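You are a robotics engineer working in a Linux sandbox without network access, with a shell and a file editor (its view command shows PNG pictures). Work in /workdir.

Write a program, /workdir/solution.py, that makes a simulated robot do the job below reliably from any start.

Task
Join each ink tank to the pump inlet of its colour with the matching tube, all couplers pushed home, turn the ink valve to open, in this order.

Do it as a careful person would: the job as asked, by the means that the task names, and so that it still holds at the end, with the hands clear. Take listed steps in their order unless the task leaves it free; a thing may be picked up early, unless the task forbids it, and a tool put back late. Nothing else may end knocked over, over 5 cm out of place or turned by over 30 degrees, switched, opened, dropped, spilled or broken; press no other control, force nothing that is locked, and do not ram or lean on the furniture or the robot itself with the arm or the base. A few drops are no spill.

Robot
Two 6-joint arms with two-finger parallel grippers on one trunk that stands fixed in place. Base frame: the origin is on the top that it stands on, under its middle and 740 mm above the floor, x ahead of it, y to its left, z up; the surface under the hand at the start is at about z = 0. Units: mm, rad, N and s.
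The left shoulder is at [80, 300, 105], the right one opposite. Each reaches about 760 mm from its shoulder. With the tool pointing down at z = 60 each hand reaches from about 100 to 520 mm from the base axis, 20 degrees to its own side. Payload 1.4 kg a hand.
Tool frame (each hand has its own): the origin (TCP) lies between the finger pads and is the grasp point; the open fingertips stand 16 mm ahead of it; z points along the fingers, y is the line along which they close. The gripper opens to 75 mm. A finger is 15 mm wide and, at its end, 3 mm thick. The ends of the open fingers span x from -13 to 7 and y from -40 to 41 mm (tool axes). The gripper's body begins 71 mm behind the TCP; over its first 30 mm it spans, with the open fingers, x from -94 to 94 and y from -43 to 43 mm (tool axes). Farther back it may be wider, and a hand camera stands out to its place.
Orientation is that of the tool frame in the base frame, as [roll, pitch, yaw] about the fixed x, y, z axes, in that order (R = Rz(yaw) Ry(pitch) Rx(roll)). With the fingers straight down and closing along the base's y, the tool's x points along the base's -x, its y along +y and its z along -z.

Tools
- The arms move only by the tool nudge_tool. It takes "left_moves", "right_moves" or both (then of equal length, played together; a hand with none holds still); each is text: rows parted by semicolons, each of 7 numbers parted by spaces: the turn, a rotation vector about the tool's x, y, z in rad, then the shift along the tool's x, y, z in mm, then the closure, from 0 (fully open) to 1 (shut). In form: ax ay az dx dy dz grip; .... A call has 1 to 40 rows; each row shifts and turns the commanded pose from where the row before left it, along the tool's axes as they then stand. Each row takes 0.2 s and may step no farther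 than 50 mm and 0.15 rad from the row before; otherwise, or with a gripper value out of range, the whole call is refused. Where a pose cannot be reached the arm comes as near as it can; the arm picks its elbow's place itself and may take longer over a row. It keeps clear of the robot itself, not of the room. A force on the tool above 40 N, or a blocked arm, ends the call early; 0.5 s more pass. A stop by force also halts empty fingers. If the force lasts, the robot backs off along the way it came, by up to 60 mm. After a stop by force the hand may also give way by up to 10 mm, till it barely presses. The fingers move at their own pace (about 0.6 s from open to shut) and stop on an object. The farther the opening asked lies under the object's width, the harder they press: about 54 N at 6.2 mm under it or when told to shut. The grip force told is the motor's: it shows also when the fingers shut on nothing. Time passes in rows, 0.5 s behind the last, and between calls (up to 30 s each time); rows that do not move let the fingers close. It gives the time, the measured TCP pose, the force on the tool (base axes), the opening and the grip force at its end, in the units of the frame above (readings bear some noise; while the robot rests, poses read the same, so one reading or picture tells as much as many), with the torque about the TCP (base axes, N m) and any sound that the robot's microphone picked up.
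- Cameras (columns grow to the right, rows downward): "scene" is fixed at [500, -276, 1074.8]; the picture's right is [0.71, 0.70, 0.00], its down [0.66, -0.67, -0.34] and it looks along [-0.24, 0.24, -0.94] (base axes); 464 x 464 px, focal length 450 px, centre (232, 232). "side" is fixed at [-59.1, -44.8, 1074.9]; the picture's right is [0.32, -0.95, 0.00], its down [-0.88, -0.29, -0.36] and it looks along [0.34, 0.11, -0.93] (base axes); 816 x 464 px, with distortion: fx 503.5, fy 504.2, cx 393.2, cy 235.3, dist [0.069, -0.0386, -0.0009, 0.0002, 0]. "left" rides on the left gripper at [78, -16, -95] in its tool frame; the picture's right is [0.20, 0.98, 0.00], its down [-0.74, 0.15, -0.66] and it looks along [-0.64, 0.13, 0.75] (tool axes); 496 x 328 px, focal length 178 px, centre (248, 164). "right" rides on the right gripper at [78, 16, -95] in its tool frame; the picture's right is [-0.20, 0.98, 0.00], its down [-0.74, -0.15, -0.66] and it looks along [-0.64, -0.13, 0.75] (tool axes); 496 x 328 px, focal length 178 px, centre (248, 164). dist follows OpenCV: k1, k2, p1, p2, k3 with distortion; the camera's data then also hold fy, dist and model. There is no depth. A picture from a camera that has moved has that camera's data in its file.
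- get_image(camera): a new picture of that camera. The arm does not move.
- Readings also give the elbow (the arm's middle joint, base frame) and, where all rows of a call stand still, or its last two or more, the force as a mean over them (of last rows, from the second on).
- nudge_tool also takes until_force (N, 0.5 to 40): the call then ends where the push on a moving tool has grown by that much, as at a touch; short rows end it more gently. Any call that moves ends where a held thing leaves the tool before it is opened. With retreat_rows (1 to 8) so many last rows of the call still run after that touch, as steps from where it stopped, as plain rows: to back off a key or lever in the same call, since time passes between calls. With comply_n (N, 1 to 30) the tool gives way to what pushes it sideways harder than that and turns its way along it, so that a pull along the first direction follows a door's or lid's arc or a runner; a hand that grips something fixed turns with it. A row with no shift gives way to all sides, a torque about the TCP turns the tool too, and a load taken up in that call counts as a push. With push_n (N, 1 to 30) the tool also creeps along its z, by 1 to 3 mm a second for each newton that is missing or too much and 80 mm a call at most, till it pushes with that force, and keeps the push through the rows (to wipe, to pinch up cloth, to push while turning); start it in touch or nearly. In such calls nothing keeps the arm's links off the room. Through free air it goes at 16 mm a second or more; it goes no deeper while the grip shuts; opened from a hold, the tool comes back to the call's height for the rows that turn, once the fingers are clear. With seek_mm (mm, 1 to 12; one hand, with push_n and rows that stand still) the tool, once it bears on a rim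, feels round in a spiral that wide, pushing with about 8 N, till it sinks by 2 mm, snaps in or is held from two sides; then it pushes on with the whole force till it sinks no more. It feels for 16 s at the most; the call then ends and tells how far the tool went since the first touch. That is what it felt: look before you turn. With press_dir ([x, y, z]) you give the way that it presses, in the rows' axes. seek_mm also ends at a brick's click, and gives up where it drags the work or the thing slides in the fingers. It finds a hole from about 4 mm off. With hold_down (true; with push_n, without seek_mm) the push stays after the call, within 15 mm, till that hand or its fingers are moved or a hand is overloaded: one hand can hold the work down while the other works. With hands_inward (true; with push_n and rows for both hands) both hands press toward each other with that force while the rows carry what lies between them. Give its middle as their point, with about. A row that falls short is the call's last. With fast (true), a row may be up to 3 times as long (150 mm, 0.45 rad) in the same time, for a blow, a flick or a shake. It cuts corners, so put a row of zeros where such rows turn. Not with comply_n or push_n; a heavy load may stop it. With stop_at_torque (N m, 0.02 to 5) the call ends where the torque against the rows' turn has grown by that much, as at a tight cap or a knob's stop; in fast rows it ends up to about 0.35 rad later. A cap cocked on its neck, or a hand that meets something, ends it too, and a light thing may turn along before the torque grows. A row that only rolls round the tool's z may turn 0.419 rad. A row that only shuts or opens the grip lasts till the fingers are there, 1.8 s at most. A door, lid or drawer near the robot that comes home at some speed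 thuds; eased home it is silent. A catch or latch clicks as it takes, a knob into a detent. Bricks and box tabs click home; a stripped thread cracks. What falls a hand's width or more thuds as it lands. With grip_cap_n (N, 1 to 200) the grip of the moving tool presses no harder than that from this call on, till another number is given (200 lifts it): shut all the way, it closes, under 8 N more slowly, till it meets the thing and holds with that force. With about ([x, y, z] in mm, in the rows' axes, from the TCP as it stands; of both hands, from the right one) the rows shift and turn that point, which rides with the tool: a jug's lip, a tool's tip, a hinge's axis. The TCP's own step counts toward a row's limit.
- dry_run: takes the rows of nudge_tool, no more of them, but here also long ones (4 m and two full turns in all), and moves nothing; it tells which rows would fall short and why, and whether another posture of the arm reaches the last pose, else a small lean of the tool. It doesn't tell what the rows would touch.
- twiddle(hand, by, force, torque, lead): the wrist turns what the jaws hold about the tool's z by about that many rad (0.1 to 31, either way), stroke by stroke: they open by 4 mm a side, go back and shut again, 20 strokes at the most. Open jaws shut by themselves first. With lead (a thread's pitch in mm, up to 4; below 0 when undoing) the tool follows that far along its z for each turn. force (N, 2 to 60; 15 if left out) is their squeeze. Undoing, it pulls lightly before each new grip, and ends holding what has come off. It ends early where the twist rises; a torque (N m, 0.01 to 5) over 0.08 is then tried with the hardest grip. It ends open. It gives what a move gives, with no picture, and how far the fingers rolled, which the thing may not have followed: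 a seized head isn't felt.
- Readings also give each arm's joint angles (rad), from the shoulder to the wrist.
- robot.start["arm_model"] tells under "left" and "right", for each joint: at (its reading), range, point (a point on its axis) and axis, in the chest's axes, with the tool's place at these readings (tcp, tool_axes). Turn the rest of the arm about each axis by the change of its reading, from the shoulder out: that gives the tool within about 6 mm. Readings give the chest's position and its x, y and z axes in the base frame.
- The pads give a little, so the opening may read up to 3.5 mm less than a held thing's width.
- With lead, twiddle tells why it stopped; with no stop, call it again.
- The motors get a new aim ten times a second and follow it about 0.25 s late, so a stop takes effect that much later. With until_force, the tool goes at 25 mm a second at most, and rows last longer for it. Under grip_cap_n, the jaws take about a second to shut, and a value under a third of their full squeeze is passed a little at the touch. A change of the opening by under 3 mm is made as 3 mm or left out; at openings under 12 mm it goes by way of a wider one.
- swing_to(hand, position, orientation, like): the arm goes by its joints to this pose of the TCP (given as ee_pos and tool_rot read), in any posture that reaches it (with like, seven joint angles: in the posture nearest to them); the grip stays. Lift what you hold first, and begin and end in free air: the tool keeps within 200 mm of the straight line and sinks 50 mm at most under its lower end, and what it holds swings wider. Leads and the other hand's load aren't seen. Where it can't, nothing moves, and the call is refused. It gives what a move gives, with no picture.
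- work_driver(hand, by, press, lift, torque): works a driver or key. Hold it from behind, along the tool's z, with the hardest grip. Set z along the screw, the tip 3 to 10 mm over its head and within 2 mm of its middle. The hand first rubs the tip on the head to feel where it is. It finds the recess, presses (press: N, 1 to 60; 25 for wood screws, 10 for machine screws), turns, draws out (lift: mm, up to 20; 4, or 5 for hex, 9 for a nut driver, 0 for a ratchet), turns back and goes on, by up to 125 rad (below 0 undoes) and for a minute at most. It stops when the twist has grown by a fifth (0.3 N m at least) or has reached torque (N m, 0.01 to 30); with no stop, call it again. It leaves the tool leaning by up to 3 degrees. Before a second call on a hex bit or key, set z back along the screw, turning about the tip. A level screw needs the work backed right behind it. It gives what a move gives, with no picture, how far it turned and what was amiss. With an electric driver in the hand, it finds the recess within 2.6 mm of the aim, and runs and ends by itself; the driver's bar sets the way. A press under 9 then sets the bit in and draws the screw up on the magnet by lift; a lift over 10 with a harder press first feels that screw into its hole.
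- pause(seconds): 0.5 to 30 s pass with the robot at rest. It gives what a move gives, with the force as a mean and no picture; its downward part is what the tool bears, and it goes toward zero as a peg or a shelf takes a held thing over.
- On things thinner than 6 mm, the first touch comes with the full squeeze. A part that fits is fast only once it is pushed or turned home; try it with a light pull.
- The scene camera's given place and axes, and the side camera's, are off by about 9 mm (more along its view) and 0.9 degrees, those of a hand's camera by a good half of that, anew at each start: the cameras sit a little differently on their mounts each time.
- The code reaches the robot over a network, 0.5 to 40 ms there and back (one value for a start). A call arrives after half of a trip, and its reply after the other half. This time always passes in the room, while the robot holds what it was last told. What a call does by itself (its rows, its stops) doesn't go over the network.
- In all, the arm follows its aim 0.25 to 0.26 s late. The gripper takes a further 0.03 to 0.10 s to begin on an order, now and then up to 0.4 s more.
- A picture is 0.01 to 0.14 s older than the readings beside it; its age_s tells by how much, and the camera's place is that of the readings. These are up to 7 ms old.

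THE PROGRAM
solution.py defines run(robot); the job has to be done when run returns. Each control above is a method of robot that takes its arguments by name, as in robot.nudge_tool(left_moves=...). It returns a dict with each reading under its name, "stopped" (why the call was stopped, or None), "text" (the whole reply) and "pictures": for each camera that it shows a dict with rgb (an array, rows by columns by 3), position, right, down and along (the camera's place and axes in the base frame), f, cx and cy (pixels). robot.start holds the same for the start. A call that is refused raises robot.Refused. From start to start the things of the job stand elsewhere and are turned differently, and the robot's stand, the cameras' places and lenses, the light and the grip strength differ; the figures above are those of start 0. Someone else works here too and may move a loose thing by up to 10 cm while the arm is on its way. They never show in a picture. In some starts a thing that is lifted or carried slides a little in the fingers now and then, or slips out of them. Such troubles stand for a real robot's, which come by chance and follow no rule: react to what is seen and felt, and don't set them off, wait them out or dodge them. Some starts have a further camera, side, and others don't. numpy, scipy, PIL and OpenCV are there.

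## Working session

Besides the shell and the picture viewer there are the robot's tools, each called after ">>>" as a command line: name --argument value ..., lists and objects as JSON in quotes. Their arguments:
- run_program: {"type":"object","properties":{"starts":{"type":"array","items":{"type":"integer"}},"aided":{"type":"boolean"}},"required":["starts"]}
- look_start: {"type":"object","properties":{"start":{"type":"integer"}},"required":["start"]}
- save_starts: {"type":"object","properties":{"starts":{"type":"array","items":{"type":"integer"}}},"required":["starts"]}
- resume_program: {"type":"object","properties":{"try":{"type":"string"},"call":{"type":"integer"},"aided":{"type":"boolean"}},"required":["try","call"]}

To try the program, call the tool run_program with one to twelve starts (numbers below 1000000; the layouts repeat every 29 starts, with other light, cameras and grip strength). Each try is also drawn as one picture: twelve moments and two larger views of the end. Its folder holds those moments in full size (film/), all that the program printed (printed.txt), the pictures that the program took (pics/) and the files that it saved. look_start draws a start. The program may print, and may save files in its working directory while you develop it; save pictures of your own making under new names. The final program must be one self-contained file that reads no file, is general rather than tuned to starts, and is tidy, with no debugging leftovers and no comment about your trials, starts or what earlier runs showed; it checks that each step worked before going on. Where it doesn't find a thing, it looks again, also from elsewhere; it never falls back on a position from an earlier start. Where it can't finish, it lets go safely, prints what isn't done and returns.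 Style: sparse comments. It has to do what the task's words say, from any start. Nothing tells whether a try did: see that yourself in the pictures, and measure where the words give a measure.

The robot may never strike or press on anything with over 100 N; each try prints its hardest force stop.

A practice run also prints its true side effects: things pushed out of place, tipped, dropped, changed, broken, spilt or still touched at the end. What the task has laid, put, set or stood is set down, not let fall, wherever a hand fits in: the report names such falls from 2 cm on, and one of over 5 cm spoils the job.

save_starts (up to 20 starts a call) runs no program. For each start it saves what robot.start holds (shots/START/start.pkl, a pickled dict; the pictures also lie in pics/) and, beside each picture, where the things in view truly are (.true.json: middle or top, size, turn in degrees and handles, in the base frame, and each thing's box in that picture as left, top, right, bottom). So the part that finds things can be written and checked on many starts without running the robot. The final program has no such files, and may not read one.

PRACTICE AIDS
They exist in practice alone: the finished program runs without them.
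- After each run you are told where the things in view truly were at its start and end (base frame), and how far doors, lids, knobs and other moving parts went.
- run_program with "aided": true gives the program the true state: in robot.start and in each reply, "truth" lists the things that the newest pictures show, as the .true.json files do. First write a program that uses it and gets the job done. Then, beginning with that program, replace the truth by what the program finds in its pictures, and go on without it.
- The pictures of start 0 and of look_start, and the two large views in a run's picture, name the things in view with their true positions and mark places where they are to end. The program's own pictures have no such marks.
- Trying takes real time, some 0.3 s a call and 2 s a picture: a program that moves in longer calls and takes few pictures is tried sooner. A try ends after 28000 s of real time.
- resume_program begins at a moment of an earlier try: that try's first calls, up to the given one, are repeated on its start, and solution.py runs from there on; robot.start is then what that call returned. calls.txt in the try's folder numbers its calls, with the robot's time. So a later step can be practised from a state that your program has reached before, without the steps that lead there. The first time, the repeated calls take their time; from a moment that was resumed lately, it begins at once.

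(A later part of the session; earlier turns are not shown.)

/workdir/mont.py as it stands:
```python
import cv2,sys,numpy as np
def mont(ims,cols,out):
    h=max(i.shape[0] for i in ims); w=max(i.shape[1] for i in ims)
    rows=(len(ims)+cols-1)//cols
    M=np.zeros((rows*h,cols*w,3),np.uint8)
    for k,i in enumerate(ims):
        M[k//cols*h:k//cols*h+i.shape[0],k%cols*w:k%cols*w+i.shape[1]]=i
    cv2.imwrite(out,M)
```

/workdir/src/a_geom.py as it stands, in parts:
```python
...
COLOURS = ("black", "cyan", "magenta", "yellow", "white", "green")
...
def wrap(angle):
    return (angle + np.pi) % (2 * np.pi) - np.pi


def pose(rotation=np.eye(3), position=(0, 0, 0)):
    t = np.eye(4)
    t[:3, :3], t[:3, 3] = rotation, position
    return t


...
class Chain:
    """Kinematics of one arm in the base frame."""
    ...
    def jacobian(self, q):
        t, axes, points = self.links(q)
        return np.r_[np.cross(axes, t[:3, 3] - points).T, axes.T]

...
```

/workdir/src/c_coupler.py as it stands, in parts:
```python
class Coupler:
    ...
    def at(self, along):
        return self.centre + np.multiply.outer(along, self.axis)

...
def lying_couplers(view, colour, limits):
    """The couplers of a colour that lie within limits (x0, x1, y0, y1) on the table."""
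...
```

```bash
cd /workdir; cat > t3.py <<'E'
from t1 import *
exec(open('src/c_coupler.py').read())
out=pickle.load(open('t2.pkl','rb'))
from collections import defaultdict
R=defaultdict(list); t0=time.time()
for s,h,e,v,info,am in out:
    st=pickle.load(open(f'runs/008_start{s}/start.pkl','rb'))
    tr=[t for t in st['truth'] if 'coupler' in t['name']]
    y0={6:-90,8:101,16:113,25:62,28:-46,21:3}[s]
    for col in COLOURS:
        cs=lying_couplers(v,col,(-260,-10,-560,560))
        for c in cs:
            ts=[t for t in tr if t['name'].startswith(col)]
            mid=c.at(1.5)+[435,-y0*-1,0]
            R[s].append((h,e['tag'],col,c,mid,ts,np.linalg.norm(c.centre-v.camera[:3,3])))
print(time.time()-t0)
for s in R:
    D=[]
    for h,tag,col,c,mid,ts,d in R[s]:
        if not ts: continue
        t=min(ts,key=lambda t:np.linalg.norm(t['centre']-mid)); D.append(mid-t['centre'])
    off=np.median(D,0); print(s,'offset',off)
    for h,tag,col,c,mid,ts,d in R[s]:
        if not ts: print('   ',h[0],tag,col,'?',mid,round(np.degrees(c.yaw)),round(c.quality,2),round(c.rough,2),int(d)); continue
        t=min(ts,key=lambda t:np.linalg.norm(t['centre']-mid+off))
        err=mid-t['centre']-off*[1,1,0]; ey=np.degrees(wrap(c.yaw-np.radians(t['yaw']+90)))
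        if s in (6,) or np.linalg.norm(err)>5 or abs(ey)>6: print('   ',h[0],tag,col,err,round(ey,1),round(c.quality,2),round(c.rough,2),int(d))
    print(len(R[s]))
E
python3 t3.py 2>&1 | cut -c1-200
```

```text
27.3249294757843
6 offset [   1.93 -129.89   -0.89]
    l o black [21.75 11.73 -0.78] -1.9 0.42 1.13 376
    l o cyan [12.49  2.35  0.31] -1.5 0.69 1.4 273
    l o magenta [ -2.99 -50.51  -0.61] -0.0 1.09 1.33 266
    l o magenta [-19.68  10.54  -0.74] 0.0 0.87 1.33 274
    l o white [  2.63 -50.98  -1.57] -0.6 0.77 1.39 327
    l o white [20.87 10.38 -1.11] 1.7 0.77 1.36 307
    l o black [21.68 10.22 -0.71] -0.8 0.43 0.87 303
    l o cyan [ -3.25 -50.19   0.5 ] -0.4 0.79 1.4 280
    l o magenta [-19.26  10.1   -0.67] 1.0 1.01 1.25 356
    l o magenta [ -2.78 -51.47  -0.59] -0.0 0.72 1.25 324
    l o yellow [ 9.57 12.68 -1.72] -2.5 1.11 1.4 347
    l o white [20.6   9.04 -0.84] 1.9 0.79 1.37 290
    l o white [ -3.14 -50.41  -0.59] -2.2 0.7 1.16 277
    l o black [ -1.93 -49.77  -1.15] -0.2 0.71 0.9 261
    l o black [21.88  9.06 -0.67] 0.6 0.29 0.8 274
    l o cyan [ -2.66 -51.38   0.46] -0.6 0.86 1.37 350
    l o yellow [ -1.99 -50.4   -1.93] -1.2 1.22 1.4 283
    l o yellow [13.53 12.38 -1.3 ] 2.2 0.78 1.38 263
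    l o white [20.66  8.05 -0.57] 2.1 0.78 1.39 332
    l o green ? [ 367.54 -384.83    7.23] -14 0.93 1.4 349
    l s black [ -2.2  -49.58  -1.02] -0.9 0.51 1.04 262
    l s black [22.01  9.38 -1.09] -0.3 0.46 0.91 272
    l s cyan [12.7   0.09  0.69] 1.4 0.92 1.39 368
    l s cyan [ -3.35 -51.2    0.59] -1.1 0.67 1.4 327
    l s white [ -2.75 -50.61  -1.1 ] -0.4 0.87 1.39 281
    l s white [20.14  8.17 -0.58] 2.6 0.73 1.39 317
    l s white [-60.9  -38.14  -0.44] 6.2 0.27 0.66 251
    l s black [21.49 11.1  -0.75] 0.4 0.44 0.9 324
    l s black [ -3.32 -46.94  -0.53] -1.2 0.32 0.91 345
    l s cyan [13.05  1.88  0.06] -1.6 0.83 1.4 281
    l s cyan [ -3.09 -49.81  -0.06] -1.3 0.8 1.4 262
    l s magenta [  0.11 -50.31  -0.94] 0.5 0.82 1.37 290
    l s yellow [ 7.9  15.93 -0.47] -1.5 0.68 1.39 375
    l s white [ -3.61 -48.62  -1.23] 3.8 0.67 1.36 284
    l s white [24.68  7.53 -0.95] -0.4 0.57 1.36 291
    l s cyan [ -4.18 -51.63   0.08] 0.1 0.8 1.4 234
    l s cyan [12.75 -0.09  0.16] 2.4 0.8 1.4 273
    l s magenta [-20.29   7.27  -1.59] 7.3 0.84 1.15 337
    l s magenta [ -4.3  -53.76  -1.31] 2.0 0.82 1.39 297
    l s white [ -1.13 -51.21  -1.68] -0.5 0.72 1.39 215
    l s white [21.5   7.29 -0.92] 0.9 0.6 1.38 241
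    l g cyan [15.25  3.28 -1.41] -4.4 0.78 1.39 198
    l g magenta [ -0.11 -49.22  -3.45] -2.3 1.18 1.38 174
    l g magenta [-16.78  12.04  -3.8 ] 0.5 1.13 1.34 168
    l g cyan [ -1.89 -49.07  -1.91] -2.1 1.28 1.4 156
    l g cyan [15.39  2.3  -1.76] -0.7 1.21 1.38 165
    l g magenta [ -0.18 -49.98  -3.46] 1.2 1.16 1.35 162
    l g magenta [-17.39  10.81  -3.35] 4.1 1.09 1.39 182
    l g white [  6.34 -51.24  -2.16] 0.9 0.6 1.4 230
    l g white [32.04  6.32 -2.28] 3.1 0.55 1.36 214
    l g yellow [10.86 12.28 -3.49] -6.7 1.08 1.4 201
    l g white [ -2.24 -51.02  -1.83] 2.9 0.82 1.4 151
    l g green ? [ 373.5  -383.2     7.34] -70 0.44 0.8 340
    r o yellow [ -3.2  -50.96  -0.36] -1.6 1.04 1.35 307
    r o yellow [ 8.52 11.4  -0.28] -1.2 0.99 1.23 351
    r o green ? [ 366.77 -386.62    7.38] -12 1.06 1.39 294
    r o green ? [ 353.39 -449.37    7.52] -13 0.92 1.05 270
    r o black [21.33  8.28 -0.5 ] -0.8 0.29 0.73 349
    r o yellow [ 9.25 11.61 -0.53] -0.2 0.71 1.33 269
    r o yellow [  0.58 -51.46  -0.5 ] -1.0 0.51 1.35 250
    r o green ? [ 367.69 -385.52    7.44] -11 1.22 1.4 279
    r o black [ -1.59 -49.76  -1.16] 0.1 0.97 1.04 259
    r o cyan [ -2.11 -50.55   0.25] 0.3 0.99 1.39 369
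    r o yellow [ 9.53 12.45 -1.5 ] -0.8 1.33 1.39 253
    r o yellow [ -2.15 -50.54  -1.47] 0.4 1.13 1.37 269
    r o white [20.74  8.12 -0.59] 2.1 0.7 1.35 347
    r o white [ -2.64 -50.81  -0.69] -0.4 0.66 1.32 304
    r o green ? [ 366.94 -384.52    7.9 ] -12 1.19 1.4 330
    r o green ? [ 354.14 -446.88    7.73] -11 0.94 1.39 364
    r s black [ -1.82 -49.96  -1.44] -0.1 0.85 1.08 264
    r s black [21.63  8.82 -0.9 ] 0.4 0.53 0.95 293
    r s yellow [ -1.69 -50.68  -2.02] -0.4 1.32 1.4 255
    r s yellow [ 9.48 12.25 -1.54] -1.8 1.0 1.33 247
    r s white [20.6   7.77 -0.89] 2.2 0.74 1.39 372
    r s white [ -1.14 -52.37  -0.58] -1.0 0.65 1.38 325
    r s green ? [ 353.75 -446.47    7.71] -13 1.12 1.4 346
    r s green ? [ 367.17 -384.72    7.68] -12 0.92 1.4 318
    r s black [ -2.4  -50.83  -0.84] -0.6 0.41 0.76 335
    r s green ? [ 354.59 -448.23    6.99] -12 1.2 1.27 263
    r s green ? [ 367.7  -386.01    7.  ] -11 1.12 1.4 271
    r s black [19.49  6.46 -0.61] 2.0 0.46 0.99 282
    r s black [ -1.19 -53.4   -0.5 ] 0.6 0.32 0.92 235
    r s yellow [11.05 11.16 -1.46] 1.0 0.86 1.2 195
    r s yellow [ -0.47 -51.09  -1.55] -1.0 0.67 1.2 178
    r s green ? [ 365.96 -384.72    7.2 ] -12 1.27 1.4 236
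    r s green ? [ 353.08 -446.08    7.38] -13 1.08 1.4 254
    r g yellow [ 7.28 19.   -0.86] -10.1 0.74 1.37 206
    r g green ? [ 367.2  -381.89    6.19] -21 0.98 1.04 350
    r g green ? [ 343.97 -426.81    7.21] 113 0.28 0.78 387
    r g yellow [ -2.97 -48.92  -2.99] -2.3 1.28 1.4 175
    r g yellow [ 9.36 12.6  -3.31] -1.1 1.18 1.4 159
    r g green ? [ 353.65 -444.2     5.85] -16 1.08 1.28 302
    r g green ? [ 363.65 -379.86    6.93] -18 1.04 1.37 261
93
8 offset [ -2.17 162.26  -1.04]
    l o cyan [ -6.13 -14.55  -1.02] -1.0 0.76 1.28 303
    l o cyan [ 1.46 48.92 -0.69] -0.8 0.76 1.34 287
    l o magenta [ 3.33 47.57 -1.15] 0.4 1.13 1.33 281
    l o magenta [ 20.45 -13.64  -0.89] 0.9 1.05 1.34 270
    l o white [ 2.49 48.05 -1.38] -2.1 1.24 1.39 334
    l o white [-19.92 -11.97  -1.32] -3.0 1.22 1.4 362
    l o black [-22.73  -9.1   -0.85] -1.3 0.35 0.98 361
    l o cyan [ 1.38 48.15 -0.62] -0.7 0.96 1.39 294
    l o cyan [ -7.37 -14.9   -0.46] -1.1 0.86 1.4 275
    l o magenta [ 2.21 47.8  -0.94] 1.1 1.09 1.33 372
    l o magenta [ 19.78 -13.77  -0.84] 0.1 1.04 1.36 336
    l o yellow [ 1.92 49.03 -0.98] -1.1 1.14 1.4 305
    l o yellow [-20.94 -10.32  -1.63] 0.2 0.62 1.05 337
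    l o white [-20.57 -11.61  -1.33] -0.1 1.25 1.4 278
    l o white [-0.32 49.96 -1.25] -0.6 0.88 1.37 276
    l s black [ 1.62 50.   -0.94] -0.8 0.71 1.01 364
    l s cyan [ -6.88 -14.81  -0.69] -0.5 0.64 1.15 280
    l s magenta [ 2.01 47.22 -1.02] 0.3 0.94 1.38 354
    l s magenta [ 20.57 -13.65  -1.16] 1.3 0.93 1.37 324
    l s white [ 1.76 48.7  -1.1 ] -0.6 1.18 1.38 287
    l s white [-20.47 -11.48  -1.33] -1.1 1.12 1.26 291
    l g cyan [ 2.81 49.88 -1.46] -3.1 0.6 1.14 227
    l g magenta [ 24.35 -12.2   -2.81] -1.6 1.27 1.37 179
    l g magenta [ 8.59 49.93 -3.43] -0.2 1.27 1.34 179
    l g cyan [ -7.66 -13.65  -1.78] -1.9 0.73 1.13 176
    l g cyan [ 1.46 48.49 -1.89] 1.2 0.48 1.01 176
    l g magenta [ 22.2  -13.41  -3.19] 3.6 0.95 1.37 197
    l g white [ 3.8  48.19 -2.39] -3.7 1.15 1.38 207
    l g white [-18.25  -8.27  -1.04] -2.3 0.52 1.4 228
    l g black [ 3.33 49.28 -1.6 ] -2.5 0.47 1.01 263
    l g black [22.69 41.45 -0.58] -0.9 0.37 1.02 283
    l g cyan [-0.64 45.75 -0.65] 3.6 0.47 1.13 205
    l g yellow [ 0.9  52.71 -1.91] -4.2 1.18 1.4 206
    l g white [-15.2  -13.77  -3.66] -2.4 0.87 1.38 180
    l g white [ 6.84 47.57 -2.38] 4.5 0.8 1.38 181
    r o black [ 1.1  48.41 -0.72] -1.0 0.42 0.8 325
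    r o black [-22.29 -10.73  -0.71] -0.3 0.36 0.65 290
    r o yellow [-23.21  -9.22  -0.55] -1.3 0.82 1.34 248
    r o yellow [ 2.34 49.2  -0.56] -0.8 0.79 1.34 277
    r o white [-20.32 -11.99  -0.44] 0.4 0.82 1.31 339
    r o green ? [ 314.99 -237.09    7.8 ] -25 1.37 1.39 283
    r o green ? [ 342.09 -179.47    7.5 ] -25 1.3 1.4 272
    r o black [-22.76  -9.98  -0.89] 0.1 0.66 0.85 288
    r o black [ 0.92 49.2  -0.77] -1.0 0.55 0.82 296
    r o yellow [ 2.   49.37 -1.14] -0.6 1.28 1.38 249
    r o yellow [-23.22  -9.31  -1.5 ] -0.4 1.2 1.32 252
    r o white [ 2.27 48.27 -0.71] -1.3 0.75 1.36 306
    r o white [-20.54 -11.63  -0.64] -0.6 0.74 1.38 274
    r o green ? [ 342.13 -178.53    7.62] -26 1.22 1.4 346
    r o green ? [ 315.13 -236.25    7.73] -25 0.96 1.4 377
    r o black [-22.7   -9.14  -0.65] 0.6 0.53 0.86 344
    r o cyan [ 1.21 48.24 -0.62] -1.4 0.84 1.39 291
    r o cyan [ -6.   -15.09  -0.53] -1.2 0.29 0.77 270
    r o magenta [ 20.26 -13.36  -1.26] 1.3 1.07 1.38 342
    r o yellow [-23.05  -9.36  -1.05] -1.8 0.98 1.39 323
    r o yellow [ 1.6  49.37 -0.56] 0.5 0.83 1.36 292
    r o white [ 1.72 48.64 -1.28] -1.1 1.11 1.39 268
    r o white [-20.43 -11.23  -1.25] 2.3 1.09 1.4 267
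    r s black [ 0.77 49.84 -0.84] 0.1 0.69 0.91 319
    r s black [-23.98  -8.6   -0.59] -0.1 0.53 0.87 330
    r s cyan [ 0.61 47.75 -0.48] -0.1 0.8 1.38 305
    r s cyan [ -7.6  -15.29  -0.46] -1.3 0.77 1.39 276
    r s yellow [ 1.53 49.49 -1.04] 1.4 1.15 1.4 269
    r s yellow [-21.02  -9.58  -0.85] -0.6 0.59 1.39 294
    r s white [ 2.17 48.81 -1.31] 0.6 1.21 1.38 270
    r s white [-20.39 -11.32  -1.29] 0.5 1.19 1.36 258
    r s black [-23.7  -10.05  -0.92] 0.7 0.51 1.01 272
    r s black [ 0.58 48.74 -0.76] -1.0 0.5 0.94 297
    r s cyan [ -7.61 -16.97  -0.48] -1.2 0.84 1.34 363
    r s yellow [-1.8  50.21 -0.66] 179.8 0.41 0.82 228
    r s white [ 1.41 47.27 -0.8 ] -1.3 0.76 1.36 327
    r s white [-19.9  -13.36  -0.5 ] -0.8 0.52 1.39 281
    r s black [-23.01  -9.52  -1.46] -0.6 0.73 0.98 247
    r s black [ 0.   49.69 -1.17] -0.2 0.54 0.97 251
    r s cyan [ -6.93 -16.24  -1.13] 4.6 0.86 1.39 265
    r s yellow [ 2.91 49.02 -2.21] -0.1 1.24 1.39 179
    r s yellow [-20.47 -10.62  -2.62] -1.1 0.85 1.25 190
    r s white [ 1.28 47.47 -0.77] 5.5 0.88 1.4 237
    r s white [-20.27 -12.87  -0.29] -0.3 0.8 1.4 201
    r s green ? [ 340.83 -175.98    7.45] -28 0.93 1.4 324
    r g cyan [ 2.19 48.28 -1.93] 2.1 1.33 1.4 163
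    r g cyan [ -5.56 -14.55  -2.24] -0.4 1.21 1.39 153
    r g yellow [ 9.85 46.76 -0.26] -47.9 0.43 1.19 258
    r g white [-18.62 -11.69  -2.23] -4.3 0.95 1.4 196
    r g white [10.65 46.26 -1.61] 0.4 0.57 1.38 182
    r g black [-30.14   0.    -0.43] -3.5 0.36 0.89 255
    r g cyan [ -6.02 -15.46  -2.79] 2.2 1.17 1.4 172
    r g yellow [ 3.37 51.74 -2.43] -1.6 0.73 1.4 189
    r g yellow [-26.56   4.14  -0.88] -11.6 0.72 1.22 217
    r g white [ 2.2  47.03 -1.38] 1.5 0.77 1.4 165
    r g white [-13.23 -13.66  -2.63] -0.3 0.56 1.32 165
    r g green ? [ 341.12 -170.84    5.74] -27 1.08 1.29 384
    r g black [-1.57 49.37 -0.63] 2.6 0.41 1.1 165
    r g green ? [ 314.87 -231.05    6.28] -33 1.03 1.2 295
    r g green ? [ 340.85 -172.07    7.2 ] -32 0.86 1.35 249
    r g black [-26.14  -8.84  -2.3 ] 1.2 0.68 0.99 236
    r g yellow [-25.48  -7.27  -4.12] -2.4 1.35 1.4 154
    r g yellow [ 1.28 49.2  -4.03] 1.8 1.07 1.37 163
    r g white [-25.86 -18.16  -0.56] 2.3 0.42 1.19 203
    r g green ? [ 309.61 -225.85    5.66] -29 1.03 1.23 317
    r g green ? [ 334.45 -166.57    7.34] -36 0.9 1.36 284
101
16 offset [ -1.34 217.3   -1.22]
    l o magenta [-0.09  6.08 -0.67] -177.6 0.29 0.77 287
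    l o cyan [-1.26  5.57 -1.22] -179.9 0.72 0.99 278
    l o cyan [-1.36  5.53 -0.61] 177.4 0.65 1.13 318
    l o magenta [ 2.85  6.34 -1.46] -0.5 1.21 1.23 230
    l o magenta [ 1.88  5.7  -1.89] 0.2 1.02 1.09 247
    l o white [ 1.83  5.43 -0.74] -1.6 1.3 1.35 353
    l o white [ 1.13  5.49 -1.65] -1.0 1.21 1.31 335
    l o black [ 1.09  6.45 -1.28] 0.3 1.03 1.29 303
    l o black [ 1.21  7.04 -1.04] -0.8 0.76 1.28 335
    l o cyan [ 1.89  5.2  -0.93] -2.2 0.63 1.24 228
    l o cyan [ 1.29  3.95 -0.44] -10.7 0.55 1.31 241
    l o magenta [ 1.45  5.27 -1.15] -1.0 1.04 1.29 238
    l o magenta [ 2.04  5.61 -1.1 ] -0.8 1.0 1.28 261
    l o white [ 0.56  5.77 -1.34] 1.5 1.21 1.3 294
    l s white [ 2.02  5.38 -0.89] -0.4 1.22 1.3 296
    l s white [ 0.27  5.65 -1.25] 0.6 1.06 1.22 301
    l s white [ 8.35  1.03 -1.03] -5.0 0.6 1.18 372
    l s white [-64.79  32.8   -0.5 ] 29.6 0.3 0.73 310
    l s white [ 3.03  5.22 -1.11] -2.2 0.95 1.36 289
    l g cyan [-3.55 11.05 -3.18] -12.0 0.78 1.27 185
    l g magenta [ 0.47  6.73 -4.76] -3.3 1.31 1.38 164
    l g magenta [ 1.96  6.22 -4.91] -0.1 1.23 1.35 157
    l g white [ 1.23  7.56 -0.01] 0.3 0.56 1.25 326
    l g white [15.47  0.   -1.28] 4.4 0.44 1.23 342
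    l g cyan [ 1.07  4.64 -4.74] 0.4 1.21 1.39 150
    l g cyan [-0.28  5.64 -3.5 ] -4.7 0.84 1.4 159
    l g magenta [ 0.74  2.92 -4.59] 6.5 1.02 1.33 185
    l g magenta [-5.75 -5.64 -2.43] 0.7 0.74 1.22 216
    l g white [-3.94  3.82 -0.7 ] 4.5 0.6 1.07 288
    r o black [ 1.51  6.07 -1.35] -1.0 0.82 1.04 261
    r o black [ 0.59  5.35 -0.5 ] -0.5 0.42 0.87 296
    r o yellow [ 0.82  5.95 -1.03] 0.0 1.26 1.39 260
    r o green ? [ 374.58 -175.06    8.29] -6 1.15 1.4 280
    r o green ? [ 368.51 -238.92    7.73] -5 1.07 1.4 302
    r o black [ 1.21  5.86 -1.23] -0.6 0.97 1.02 249
    r o black [ 1.    5.9  -1.27] 0.0 0.94 1.01 253
    r o cyan [ 1.08  5.04 -0.45] 1.2 0.96 1.3 256
    r o cyan [ 3.03  5.76 -0.35] -179.3 0.69 1.11 287
    r o yellow [ 0.74  6.07 -0.94] 0.9 0.91 1.38 315
    r o yellow [ 0.36  5.22 -0.62] -3.8 0.71 1.05 291
    r o green ? [ 375.1  -173.65    7.93] -6 1.12 1.4 360
    r o black [ 1.03  6.56 -1.1 ] 0.1 0.74 0.92 313
    r o black [ 0.4   6.71 -0.68] -0.8 0.65 0.92 283
    r o cyan [ 0.98  5.38 -0.46] -0.4 0.84 1.3 228
    r o cyan [ 1.19  5.57 -0.66] -0.9 0.72 1.3 222
    r o magenta [-1.26  5.3  -1.49] 178.2 0.87 1.19 241
    r o yellow [-0.44  7.84 -0.43] -0.6 0.8 1.38 371
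    r o white [ 1.29  5.76 -0.56] 1.2 1.28 1.31 275
    r o white [ 0.87  5.71 -1.35] 1.5 1.16 1.31 291
    r s black [ 0.36  6.45 -0.82] -0.6 0.64 1.0 271
    r s black [ 1.94  6.45 -1.  ] -0.4 0.56 1.02 295
    r s yellow [-0.18  7.08 -0.82] -0.7 0.84 1.4 356
    r s white [ 1.77  5.65 -0.83] 0.6 1.33 1.33 278
    r s white [ 1.36  5.73 -1.66] 1.5 1.1 1.34 302
    r s black [-0.04  5.13 -0.64] 0.3 0.54 0.91 252
    r s yellow [ 0.04  6.26 -1.21] 0.0 1.27 1.39 270
    r s yellow [ 2.2   5.52 -2.02] -1.4 1.13 1.27 282
    r s white [1.36 4.95 0.  ] 1.2 0.84 1.38 326
    r s white [-54.64   8.53   0.42] -132.9 0.31 0.71 298
    r s green ? [ 375.27 -174.15    7.52] -7 0.84 1.4 320
    r s black [ 1.64  5.77 -2.42] -0.2 0.99 1.29 193
    r s black [ 1.03  6.6  -1.72] -1.0 0.76 1.33 198
    r s yellow [ 0.5   6.25 -1.75] -1.9 1.0 1.4 264
    r s yellow [-0.73  8.59 -0.75] -3.1 0.74 1.4 295
    r s white [ 1.63  5.16 -0.56] 3.3 1.19 1.39 240
    r s green ? [ 372.95 -170.32    7.7 ] -7 1.04 1.38 350
    r g black [-10.78  13.62  -0.8 ] -3.2 0.45 0.99 256
    r g cyan [-0.17  5.19 -4.46] -1.8 1.12 1.37 158
    r g cyan [-6.4   7.01 -1.74] -8.6 0.76 1.4 170
    r g magenta [ 0.57  3.76 -4.75] 4.0 1.22 1.37 185
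    r g magenta [ 0.05  1.78 -4.44] 7.5 1.14 1.36 218
    r g black [-2.63  8.19 -1.58] -1.5 0.46 1.08 156
    r g black [-3.51 12.94 -0.68] -2.8 0.35 0.98 173
    r g yellow [-3.76 15.58 -0.62] -6.9 0.96 1.2 288
    r g yellow [-0.72 13.05 -0.97] -27.1 0.73 1.16 250
    r g yellow [ 9.9   4.46 -0.77] -52.5 0.37 0.91 304
    r g green ? [ 374.01 -170.42    5.82] -7 1.14 1.33 357
    r g green ? [ 355.87 -215.41    7.23] 120 0.3 0.8 390
    r g yellow [ 1.48  6.11 -2.56] -2.1 1.32 1.4 178
    r g yellow [ 1.33  6.13 -2.4 ] -0.8 1.3 1.4 162
    r g green ? [ 366.54 -233.11    6.84] -13 1.09 1.3 268
    r g green ? [ 373.05 -170.61    7.15] -10 0.9 1.4 224
86
25 offset [-0.08 67.88 -1.12]
    l o black [-1.32 55.2   0.45] 0.9 0.43 0.88 329
    l o black [17.81 -5.83  0.5 ] -0.0 0.41 0.86 373
    l o cyan [-24.02  -4.59  -1.09] 0.0 0.72 1.37 270
    l o cyan [-0.34 52.96 -0.76] -6.3 0.53 1.4 260
    l o magenta [ 9.6  -9.16 -0.72] -0.0 1.03 1.26 263
    l o magenta [ 0.01 53.49 -0.67] -0.7 0.92 1.3 274
    l o white [14.47 -9.18 -1.82] 1.9 1.22 1.34 344
    l o white [ 4.68 54.71 -1.45] 0.4 0.83 1.33 302
    l o black [-0.78 54.38  0.26] -0.4 0.48 0.84 277
    l o cyan [-24.55  -5.15  -0.65] 0.4 0.82 1.36 246
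    l o cyan [-0.01 53.67 -0.61] 0.5 0.66 1.35 271
    l o magenta [ 0.16 53.48 -0.72] -0.2 0.97 1.27 354
    l o magenta [ 9.76 -9.5  -0.84] 0.3 0.92 1.29 317
    l o yellow [-0.24 54.74 -1.67] -1.4 1.27 1.4 369
    l o white [ 0.3  53.91 -1.53] -0.0 1.23 1.38 246
    l o white [16.48 -8.05 -1.45] 1.0 0.91 1.38 263
    l s black [-1.52 54.44  0.09] 0.4 0.6 0.93 285
    l s black [17.44 -6.4   0.35] -0.2 0.49 0.88 315
    l s cyan [-0.07 53.64 -1.14] 0.8 0.89 1.39 259
    l s cyan [-21.68  -6.43  -0.66] 0.9 0.44 1.06 237
    l s magenta [-0.6  52.95 -0.87] -0.2 0.99 1.35 331
    l s magenta [ 9.04 -9.95 -0.79] 0.2 0.93 1.38 299
    l s white [10.33 -9.15 -1.54] 178.1 1.02 1.05 270
    l s white [-4.27 53.26 -1.29] 179.6 0.8 1.03 243
    l g magenta [11.58 -8.36 -3.15] -2.4 1.27 1.39 172
    l g magenta [ 3.52 54.94 -3.05] -0.2 0.7 1.16 164
    l g black [-8.19 62.23  0.49] -3.3 0.34 0.75 258
    l g cyan [-24.04  -3.16  -3.68] -2.2 1.27 1.4 173
    l g cyan [ 1.47 54.29 -3.56] 0.3 1.02 1.39 163
    l g magenta [ 1.2  53.44 -3.65] 2.4 1.17 1.4 180
    l g magenta [11.39 -8.92 -3.72] -0.3 1.11 1.32 169
    l g cyan [-23.9   -5.6   -2.94] 5.3 1.24 1.39 173
    l g cyan [-3.68 49.9  -0.88] 8.8 0.77 1.27 219
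    l g magenta [ 1.42 51.17 -2.13] 23.0 0.89 1.02 338
    l g magenta [  8.12 -11.74  -2.01] 2.2 0.85 1.22 291
    l g white [16.61 -8.57 -3.12] -4.5 0.88 1.4 172
    l g cyan [-24.2   -5.99  -2.94] 1.2 1.25 1.29 145
    l g magenta [  8.   -14.19  -1.64] 4.9 0.78 1.14 275
    l g magenta [-2.68 48.49 -2.01] -154.1 0.71 0.99 332
    r o yellow [-33.68   0.04  -0.53] -0.4 0.78 1.36 252
    r o yellow [-0.33 54.32 -0.52] -0.9 0.75 1.38 278
    r o white [18.62 -8.5  -0.38] -1.0 0.65 1.39 360
    r o green ? [ 329.42 -237.75    7.85] -14 1.27 1.4 259
    r o green ? [ 315.19 -299.36    7.92] -12 1.22 1.39 271
    r o black [18.07 -8.11  0.38] -1.3 0.46 0.84 311
    r o cyan [-24.82  -5.8   -0.42] 2.6 0.63 1.28 333
    r o yellow [-33.81   0.23  -1.22] -0.4 1.2 1.38 283
    r o yellow [-0.8  55.11 -1.11] 1.9 1.07 1.37 279
    r o white [13.19 -8.75 -0.76] 0.3 0.74 1.31 274
    r o white [ 5.77 54.46 -0.62] -1.2 0.48 1.38 302
    r o white [-32.91 -26.04  -0.44] 4.6 0.26 0.7 250
    r o green ? [ 328.88 -236.96    7.95] -13 0.97 1.4 323
    r o green ? [ 315.35 -299.56    7.48] -13 0.94 1.4 360
    r o black [-1.8  54.    0.55] -0.0 0.48 0.84 280
    r o black [17.52 -6.97  0.38] -0.6 0.41 0.8 297
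    r o cyan [-0.24 53.38 -0.39] -0.5 0.8 1.31 287
    r o cyan [-24.72  -5.38  -0.46] -0.3 0.72 1.32 254
    r o magenta [ 9.69 -9.81 -0.96] 1.5 0.95 1.35 339
    r o yellow [-1.28 55.07 -1.12] -0.2 1.0 1.39 350
    r o yellow [-34.12   0.96  -0.82] -1.8 0.83 1.39 376
    r o white [ 0.1  53.92 -1.18] 0.3 0.99 1.35 247
    r o white [18.57 -7.34 -1.24] 3.0 0.87 1.36 258
    r s black [-1.63 53.9   0.15] -0.1 0.46 0.88 288
    r s black [17.44 -6.74  0.59] -0.3 0.39 0.82 300
    r s cyan [-27.78  -4.26  -0.41] 178.6 0.26 0.69 257
    r s magenta [  5.48 -10.99  -0.64] -178.9 0.79 1.08 354
    r s yellow [-0.96 54.94 -0.91] -1.6 1.09 1.37 337
    r s yellow [-33.85  -0.06  -1.12] -1.2 0.99 1.39 357
    r s white [13.67 -8.52 -0.57] -0.2 1.26 1.39 250
    r s white [ 3.73 55.07 -1.5 ] 0.0 0.85 1.2 248
    r s black [16.67 -9.34  0.51] -1.3 0.3 0.82 334
    r s cyan [-25.44  -8.27  -0.91] -1.6 0.56 1.07 368
    r s yellow [-0.64 54.6  -1.13] -0.2 1.01 1.39 262
    r s white [ 1.69 52.73 -0.59] -0.9 0.54 1.24 329
    r s white [17.99 -8.94 -0.5 ] -0.7 0.46 1.32 296
    r s yellow [-1.21 55.55 -1.43] -0.4 1.25 1.37 239
    r s yellow [-33.23  -0.04  -2.32] -2.2 1.02 1.4 249
    r s white [17.51 -7.44 -2.39] 1.1 0.8 1.4 200
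    r s green ? [ 327.32 -233.71    7.43] -17 0.75 1.37 301
    r g cyan [-25.56  -6.52  -2.83] 6.7 0.92 1.4 175
    r g cyan [-3.56 50.98 -2.04] 6.0 0.79 1.22 220
    r g magenta [ 0.94 50.27 -2.51] -152.8 0.76 0.95 333
    r g magenta [  7.31 -13.02  -2.26] 5.0 0.71 1.17 285
    r g yellow [-3.93 59.34 -1.37] -1.3 0.86 1.36 308
    r g white [11.91 -7.88 -1.92] -2.7 1.04 1.38 186
    r g white [ 8.77 55.74 -2.35] -0.4 0.67 1.36 177
    r g cyan [-23.32  -5.88  -3.71] 1.8 0.95 1.26 137
    r g cyan [-3.69 48.32 -1.21] 4.5 0.59 1.13 186
    r g magenta [ 10.6 -10.2  -3.1] 9.8 0.8 1.02 267
    r g white [16.61 -8.13 -3.24] 0.2 0.98 1.4 123
    r g white [ 3.45 54.16 -3.22] 0.7 0.76 1.33 114
    r g yellow [-1.59 56.38 -2.22] -1.7 1.21 1.38 169
    r g yellow [-33.64   2.09  -2.64] -3.0 1.11 1.38 188
    r g green ? [ 327.89 -231.23    6.29] -24 1.03 1.26 248
    r g green ? [ 314.75 -295.26    5.58] -24 0.96 0.99 302
95
28 offset [ -0.91 -38.24  -1.02]
    l o cyan [-9.5  14.53 -1.01] 0.4 0.71 1.35 248
    l o cyan [  1.27 -47.65  -0.97] 0.7 0.69 1.32 279
    l o magenta [  0.06 -48.51  -0.69] -1.2 0.95 1.3 286
    l o magenta [-14.95  12.94  -0.6 ] 0.6 0.58 1.16 290
    l o white [  1.89 -47.78  -1.41] 1.1 1.32 1.4 373
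    l o white [-19.12  12.9   -1.43] 0.4 0.96 1.35 327
    l o white [-59.86  -9.14  -0.5 ] -8.1 0.23 0.61 322
    l o black [11.5  16.24 -0.89] 0.5 0.63 0.95 329
    l o black [ -0.06 -46.59  -0.95] 0.9 0.55 1.03 358
    l o cyan [-10.27  14.95  -0.69] 0.3 0.83 1.36 247
    l o cyan [  0.66 -48.87  -0.72] -3.3 0.78 1.32 241
    l o magenta [  0.06 -48.96  -0.73] -0.1 0.8 1.27 348
    l o magenta [-15.24  13.02  -0.91] -0.7 0.78 1.27 378
    l o white [-22.95  11.93  -0.7 ] -1.2 1.27 1.37 279
    l o black [11.02 15.52 -0.86] 0.1 0.58 0.84 284
    l o black [  0.26 -46.98  -0.76] 0.5 0.52 0.75 286
    l o cyan [-10.13  14.08  -0.94] -0.5 0.97 1.36 325
    l o cyan [  0.88 -48.59  -0.86] -1.1 0.89 1.35 289
    l o yellow [  1.   -47.35  -1.29] 0.6 1.01 1.36 354
    l o yellow [-13.17  15.26  -1.28] 2.5 0.81 1.39 313
    l o white [-23.27  12.03  -0.97] -0.4 1.19 1.37 304
    l o white [  0.64 -47.43  -0.81] -0.1 1.15 1.35 298
    l o green ? [ 335.82 -343.83    7.53] 17 0.88 1.23 374
    l s black [11.17 15.66 -1.  ] 0.4 0.72 0.92 294
    l s black [  0.41 -47.09  -1.06] -0.8 0.6 0.95 300
    l s cyan [  0.8  -48.51  -0.97] -0.1 0.84 1.33 271
    l s yellow [-14.74  13.3   -1.57] -1.9 1.23 1.25 332
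    l s yellow [  2.15 -48.15  -1.54] 0.2 0.98 1.27 378
    l s white [  0.48 -47.67  -0.33] -0.1 1.13 1.33 300
    l s white [-23.98  11.29  -0.21] -0.5 1.12 1.36 298
    l s black [10.87 16.78 -0.98] 0.3 0.55 0.88 360
    l s magenta [  0.86 -48.41  -1.27] 0.3 0.93 1.34 319
    l s magenta [-13.22  13.62  -1.22] -1.4 0.62 1.14 340
    l s white [-22.04  11.76  -1.3 ] -3.6 1.35 1.4 288
    l s white [  2.36 -48.1   -1.47] -3.8 1.32 1.4 327
    l s black [11.01 16.78 -1.46] -0.5 0.71 1.06 269
    l s cyan [  1.1  -48.47  -2.39] 0.8 0.96 1.27 175
    l s cyan [-9.04 12.66 -1.27] 0.1 0.93 1.4 193
    l s magenta [-14.67  12.21  -2.01] 5.2 1.06 1.35 372
    l s magenta [ -0.   -49.75  -1.52] 1.5 1.05 1.37 335
    l s white [  1.69 -47.37  -1.57] -4.1 1.29 1.4 253
    l s white [-23.24  11.93  -1.28] -2.8 1.2 1.34 228
    l g magenta [-7.38 14.69 -3.16] -1.3 1.27 1.34 172
    l g magenta [  5.64 -47.69  -2.1 ] -2.8 1.25 1.4 179
    l g cyan [ -1.32 -47.36  -3.96] -2.7 1.18 1.4 171
    l g cyan [-11.67  13.99  -4.29] 0.5 1.11 1.3 165
    l g magenta [-13.47  10.48   0.46] -147.3 0.88 1.14 336
    l g magenta [ -4.82 -52.37  -1.58] 2.7 0.71 1.2 303
    l g white [-28.07  11.17  -2.11] 169.0 0.65 1.15 247
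    l g white [-9.07 14.56 -1.41] -20.5 0.49 1.26 261
    l g cyan [  3.72 -48.42  -4.21] 0.6 0.9 1.39 143
    l g magenta [-16.13   9.14  -2.21] -160.8 0.83 0.99 381
    l g magenta [  4.13 -50.31  -2.14] 24.3 0.83 1.05 335
    l g white [  1.51 -47.13  -1.34] -3.3 0.98 1.37 180
    l g white [-20.33  12.66  -1.91] 1.8 0.8 1.24 175
    l g black [ 7.9  15.55 -0.74] 1.5 0.52 1.11 170
    l g yellow [-14.99  14.1   -2.45] -7.2 1.16 1.35 217
    l g yellow [ -4.88 -42.74  -0.62] 161.1 0.47 0.94 267
    l g white [  1.06 -47.89  -1.27] 0.4 0.9 1.21 194
    l g white [-21.5    9.98  -0.53] 0.8 0.75 1.39 205
    r o black [  0.   -48.71  -0.61] -0.0 0.38 0.81 370
    r o yellow [-15.5   13.72  -1.21] 0.9 1.03 1.4 314
    r o yellow [  0.65 -48.27  -0.66] 0.0 0.95 1.39 291
    r o green ? [ 336.39 -346.      7.32] 18 1.35 1.4 256
    r o green ? [ 354.74 -406.63    7.29] 18 1.27 1.4 258
    r o black [ -0.32 -48.06  -0.63] 0.1 0.52 0.94 294
    r o black [10.7  14.33 -0.5 ] 0.7 0.44 0.89 330
    r o yellow [-16.52  13.95  -0.92] -0.5 0.93 1.38 266
    r o yellow [  0.34 -47.65  -1.12] 0.0 0.89 1.4 274
    r o white [  0.73 -48.85  -0.89] 1.8 0.75 1.3 381
    r o green ? [ 353.52 -405.89    7.86] 18 1.23 1.36 297
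    r o green ? [ 335.82 -344.97    7.82] 17 1.03 1.38 265
    r o black [  0.14 -47.27  -0.88] -0.2 0.65 0.85 269
    r o black [11.65 15.26 -0.93] -0.4 0.61 0.88 275
    r o cyan [  0.77 -48.73  -0.96] 0.4 0.99 1.32 303
    r o yellow [  0.58 -47.05  -1.13] 1.2 0.86 1.36 325
    r o yellow [-16.45  14.72  -1.17] 0.6 0.84 1.4 287
    r o white [-23.42  11.16  -1.01] -2.6 0.89 1.38 310
    r o white [ -0.83 -48.89  -0.49] -1.3 0.66 1.25 295
    r o green ? [ 335.25 -343.55    7.88] 19 0.94 1.33 342
    r s black [  0.26 -47.58  -1.03] -0.4 0.63 0.94 269
    r s black [11.03 15.13 -0.89] 0.8 0.59 0.93 282
    r s yellow [-12.13  14.94  -1.47] 1.1 0.94 1.39 279
    r s yellow [  0.21 -47.02  -1.01] -0.1 0.75 1.4 311
    r s white [  0.63 -47.72  -1.36] -0.5 0.96 1.36 313
    r s white [-21.85  12.08  -1.64] 0.2 0.86 1.4 330
    r s green ? [ 353.29 -404.27    7.98] 19 0.94 1.34 371
    r s green ? [ 335.92 -344.25    7.45] 17 0.85 1.31 322
    r s black [10.54 13.56 -0.66] 0.9 0.36 0.8 353
    r s yellow [  0.08 -47.73  -1.1 ] 0.4 1.16 1.39 264
    r s yellow [-16.73  13.53  -1.03] 1.6 0.94 1.39 266
    r s green ? [ 337.36 -344.92    7.14] -163 0.71 1.0 241
    r s green ? [ 355.87 -405.2     7.57] 17 0.66 1.25 265
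    r s yellow [-16.31  13.84  -1.87] -0.6 1.3 1.4 206
    r s yellow [  1.68 -47.8   -2.1 ] -1.8 1.12 1.4 231
    r s white [  3.02 -48.74  -0.95] 0.6 0.72 1.39 318
    r s green ? [ 352.5  -403.36    7.34] 15 0.93 1.36 270
    r s green ? [ 333.43 -342.87    7.75] 16 0.79 1.4 221
    r g yellow [-23.23  24.57   0.74] 2.4 0.65 1.16 198
    r g yellow [-8.1  14.9  -0.61] -70.8 0.31 0.85 214
    r g yellow [ -6.05 -32.86  -0.44] -126.0 0.28 0.79 254
    r g yellow [-15.75  13.71  -2.72] -0.1 1.32 1.4 154
    r g yellow [  2.94 -47.86  -3.21] -1.8 1.2 1.4 172
    r g white [ -2.56 -55.23  -0.69] 3.3 0.61 1.17 298
    r g green ? [ 338.91 -343.27    5.04] 15 0.75 1.38 162
105
21 offset [-0.34 12.97 -1.42]
    l s white [-11.06  12.02  -1.06] -179.4 0.45 1.0 274
    l s yellow [-2.66 14.32 -0.52] 127.7 0.48 1.07 345
    l s white [-4.75  2.75 -1.87] -179.2 1.0 1.19 204
    l g magenta [ 3.62  1.12 -3.6 ] 0.5 0.86 1.28 168
    l g magenta [-4.05 -5.9  -1.85] -0.1 0.87 1.27 259
    l g magenta [-4.62 -3.72 -1.42] -0.3 0.71 1.23 258
    l g white [ 5.83 -0.16 -2.91] -0.1 0.59 1.37 213
    l g yellow [-5.71 10.98 -0.63] -7.5 1.32 1.39 357
    l g yellow [-9.52 12.37  0.12] -3.4 0.9 0.97 302
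    l g yellow [ 7.15  1.38 -0.74] -55.3 0.31 0.8 320
    l g cyan [ 4.09 -3.47 -1.62] 8.9 0.49 1.2 272
    l g yellow [-4.5   4.14 -0.58] -2.4 0.92 1.35 267
    r o white [-2.21  0.36 -1.  ] 179.5 0.95 1.12 340
    r o green ? [ 352.37 -318.25    7.35] 3 1.14 1.4 310
    r o green ? [ 354.92 -380.84    7.79] 5 1.1 1.35 347
    r o yellow [-41.98   5.72  -0.52] 176.0 0.28 0.68 280
    r s white [-0.01  0.15 -1.12] 178.7 0.77 1.1 266
    r s green ? [ 351.29 -316.5     7.96] 4 1.17 1.39 375
    r s green ? [ 352.32 -318.49    7.31] 3 1.0 1.4 270
    r s green ? [ 355.66 -381.6     7.17] 0 0.77 1.34 302
    r s green ? [ 351.84 -376.92    8.03] 1 1.16 1.34 326
    r s green ? [ 349.8  -315.04    7.69] -1 0.86 1.4 278
    r g black [-8.6   9.23 -0.59] -4.5 0.48 1.05 166
    r g yellow [-8.31 11.39 -0.32] -10.9 0.82 0.94 273
    r g yellow [-9.32  7.62 -1.26] 124.6 0.41 0.76 328
    r g white [ 3.91 -1.5  -3.16] 0.6 0.79 1.37 158
    r g green ? [ 343.32 -306.99    7.37] 117 0.43 0.85 414
    r g black [-6.43 -3.13 -0.65] 1.7 0.39 1.09 145
    r g yellow [-3.66  3.3  -1.2 ] -5.0 0.91 1.39 234
    r g green ? [ 344.49 -307.73    7.01] 78 0.83 1.1 288
    r g green ? [ 359.79 -318.29    7.33] -58 0.41 0.9 303
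    r g green ? [ 355.02 -378.13    7.06] 88 0.39 0.8 352
    r g green ? [ 350.95 -315.69    6.17] -5 0.86 1.4 178
    r g green ? [ 349.75 -371.94    7.54] -12 0.43 1.01 219
103
```

```bash
cd /workdir; cat > t4.py <<'E'
from t1 import *
for s in (6,8,16):
  L=pickle.load(open(f'runs/008_start{s}/log.pkl','rb')); st=pickle.load(open(f'runs/008_start{s}/start.pkl','rb'))
  if s==6: print(st.keys()); print({k:v for k,v in st['arm_model']['left'].items()}); print(st['chest position'],st['chest axes'])
  for h in('left','right'):
    ch=Chain(st['arm_model'][h],pose(np.array(st['chest axes']).T,st['chest position']))
    T=[]
    for e in L:
        if e['cam']!=h: continue
        r=e['read']; q=np.array(r[h+'_joint angles'])[ch.used]
        T.append(ch.jacobian(q).T@np.r_[r[h+'_wrist_force'],np.array(r[h+'_ft_torque'])*1000])
    T=np.array(T); print(s,h,'max',T.max(0).round(),'min',T.min(0).round())
E
python3 t4.py
```

```text
dict_keys(['stopped', 'text', 't', 'left_ee_pos', 'left_tool_rot', 'left_wrist_force', 'left_ft_torque', 'left_opening', 'left_finger_force', 'left_joint angles', 'left_elbow', 'right_ee_pos', 'right_tool_rot', 'right_wrist_force', 'right_ft_torque', 'right_opening', 'right_finger_force', 'right_joint angles', 'right_elbow', 'chest position', 'chest axes', 'truth', 'pictures', 'arm_model'])
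{'at': [0.00855, 0.07557, 0.0, 1.74236, 1.33588, 1.56643, 0.0103], 'range': [[-2.58309, 3.01942], [-1.53589, 2.05949], [0.0, 0.0], [0.03491, 3.05433], [-1.53589, 1.53589], [0.03491, 3.10669], [-2.05949, 2.05949]], 'point': [[60.0, 300.0, -40.9], [80.0, 299.8, 0.0], [80.0, 299.8, 0.0], [99.9, 299.6, 263.3], [352.1, 297.5, 261.5], [390.7, 297.2, 187.0], [350.8, 297.4, 152.2]], 'axis': [[0.0, 0.0, -1.0], [0.0085, 1.0, 0.0], [0.0, 0.0, 0.0], [0.0085, 1.0, 0.0], [0.0085, 1.0, 0.0], [0.9999, -0.0085, -0.0122], [0.0123, 0.0043, 0.9999]], 'slides': [False, False, False, False, False, False, False], 'tcp': [305.2, 296.7, 21.8], 'tool_axes': [[-0.9999, -0.0019, 0.0123], [-0.0019, 1.0, -0.0043], [-0.0123, -0.0043, -0.9999]]}
[-0.0, 0.0, 105.0] [[1.0, 0.0, 0.0], [0.0, 1.0, 0.0], [0.0, 0.0, 1.0]]
6 left max [ 275.  305. 1001.  807.  177.   59.] min [-404. -265. -787. -468. -201. -176.]
6 right max [474. 190. 666. 608. 109.  48.] min [-469. -319. -733. -345. -150.  -93.]
8 left max [ 64. 333. 548. 359. 188.  74.] min [-425. -317. -800. -521.  -32.  -99.]
8 right max [ 474.  356. 1040.  756.  156.   99.] min [-560. -335. -948. -558. -205. -174.]
16 left max [182. 248. 693. 467.  69.  40.] min [-331. -256. -678. -386.  -96. -105.]
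16 right max [ 326.  355. 1032.  803.  110.   88.] min [-260. -288. -755. -449. -257. -148.]
```

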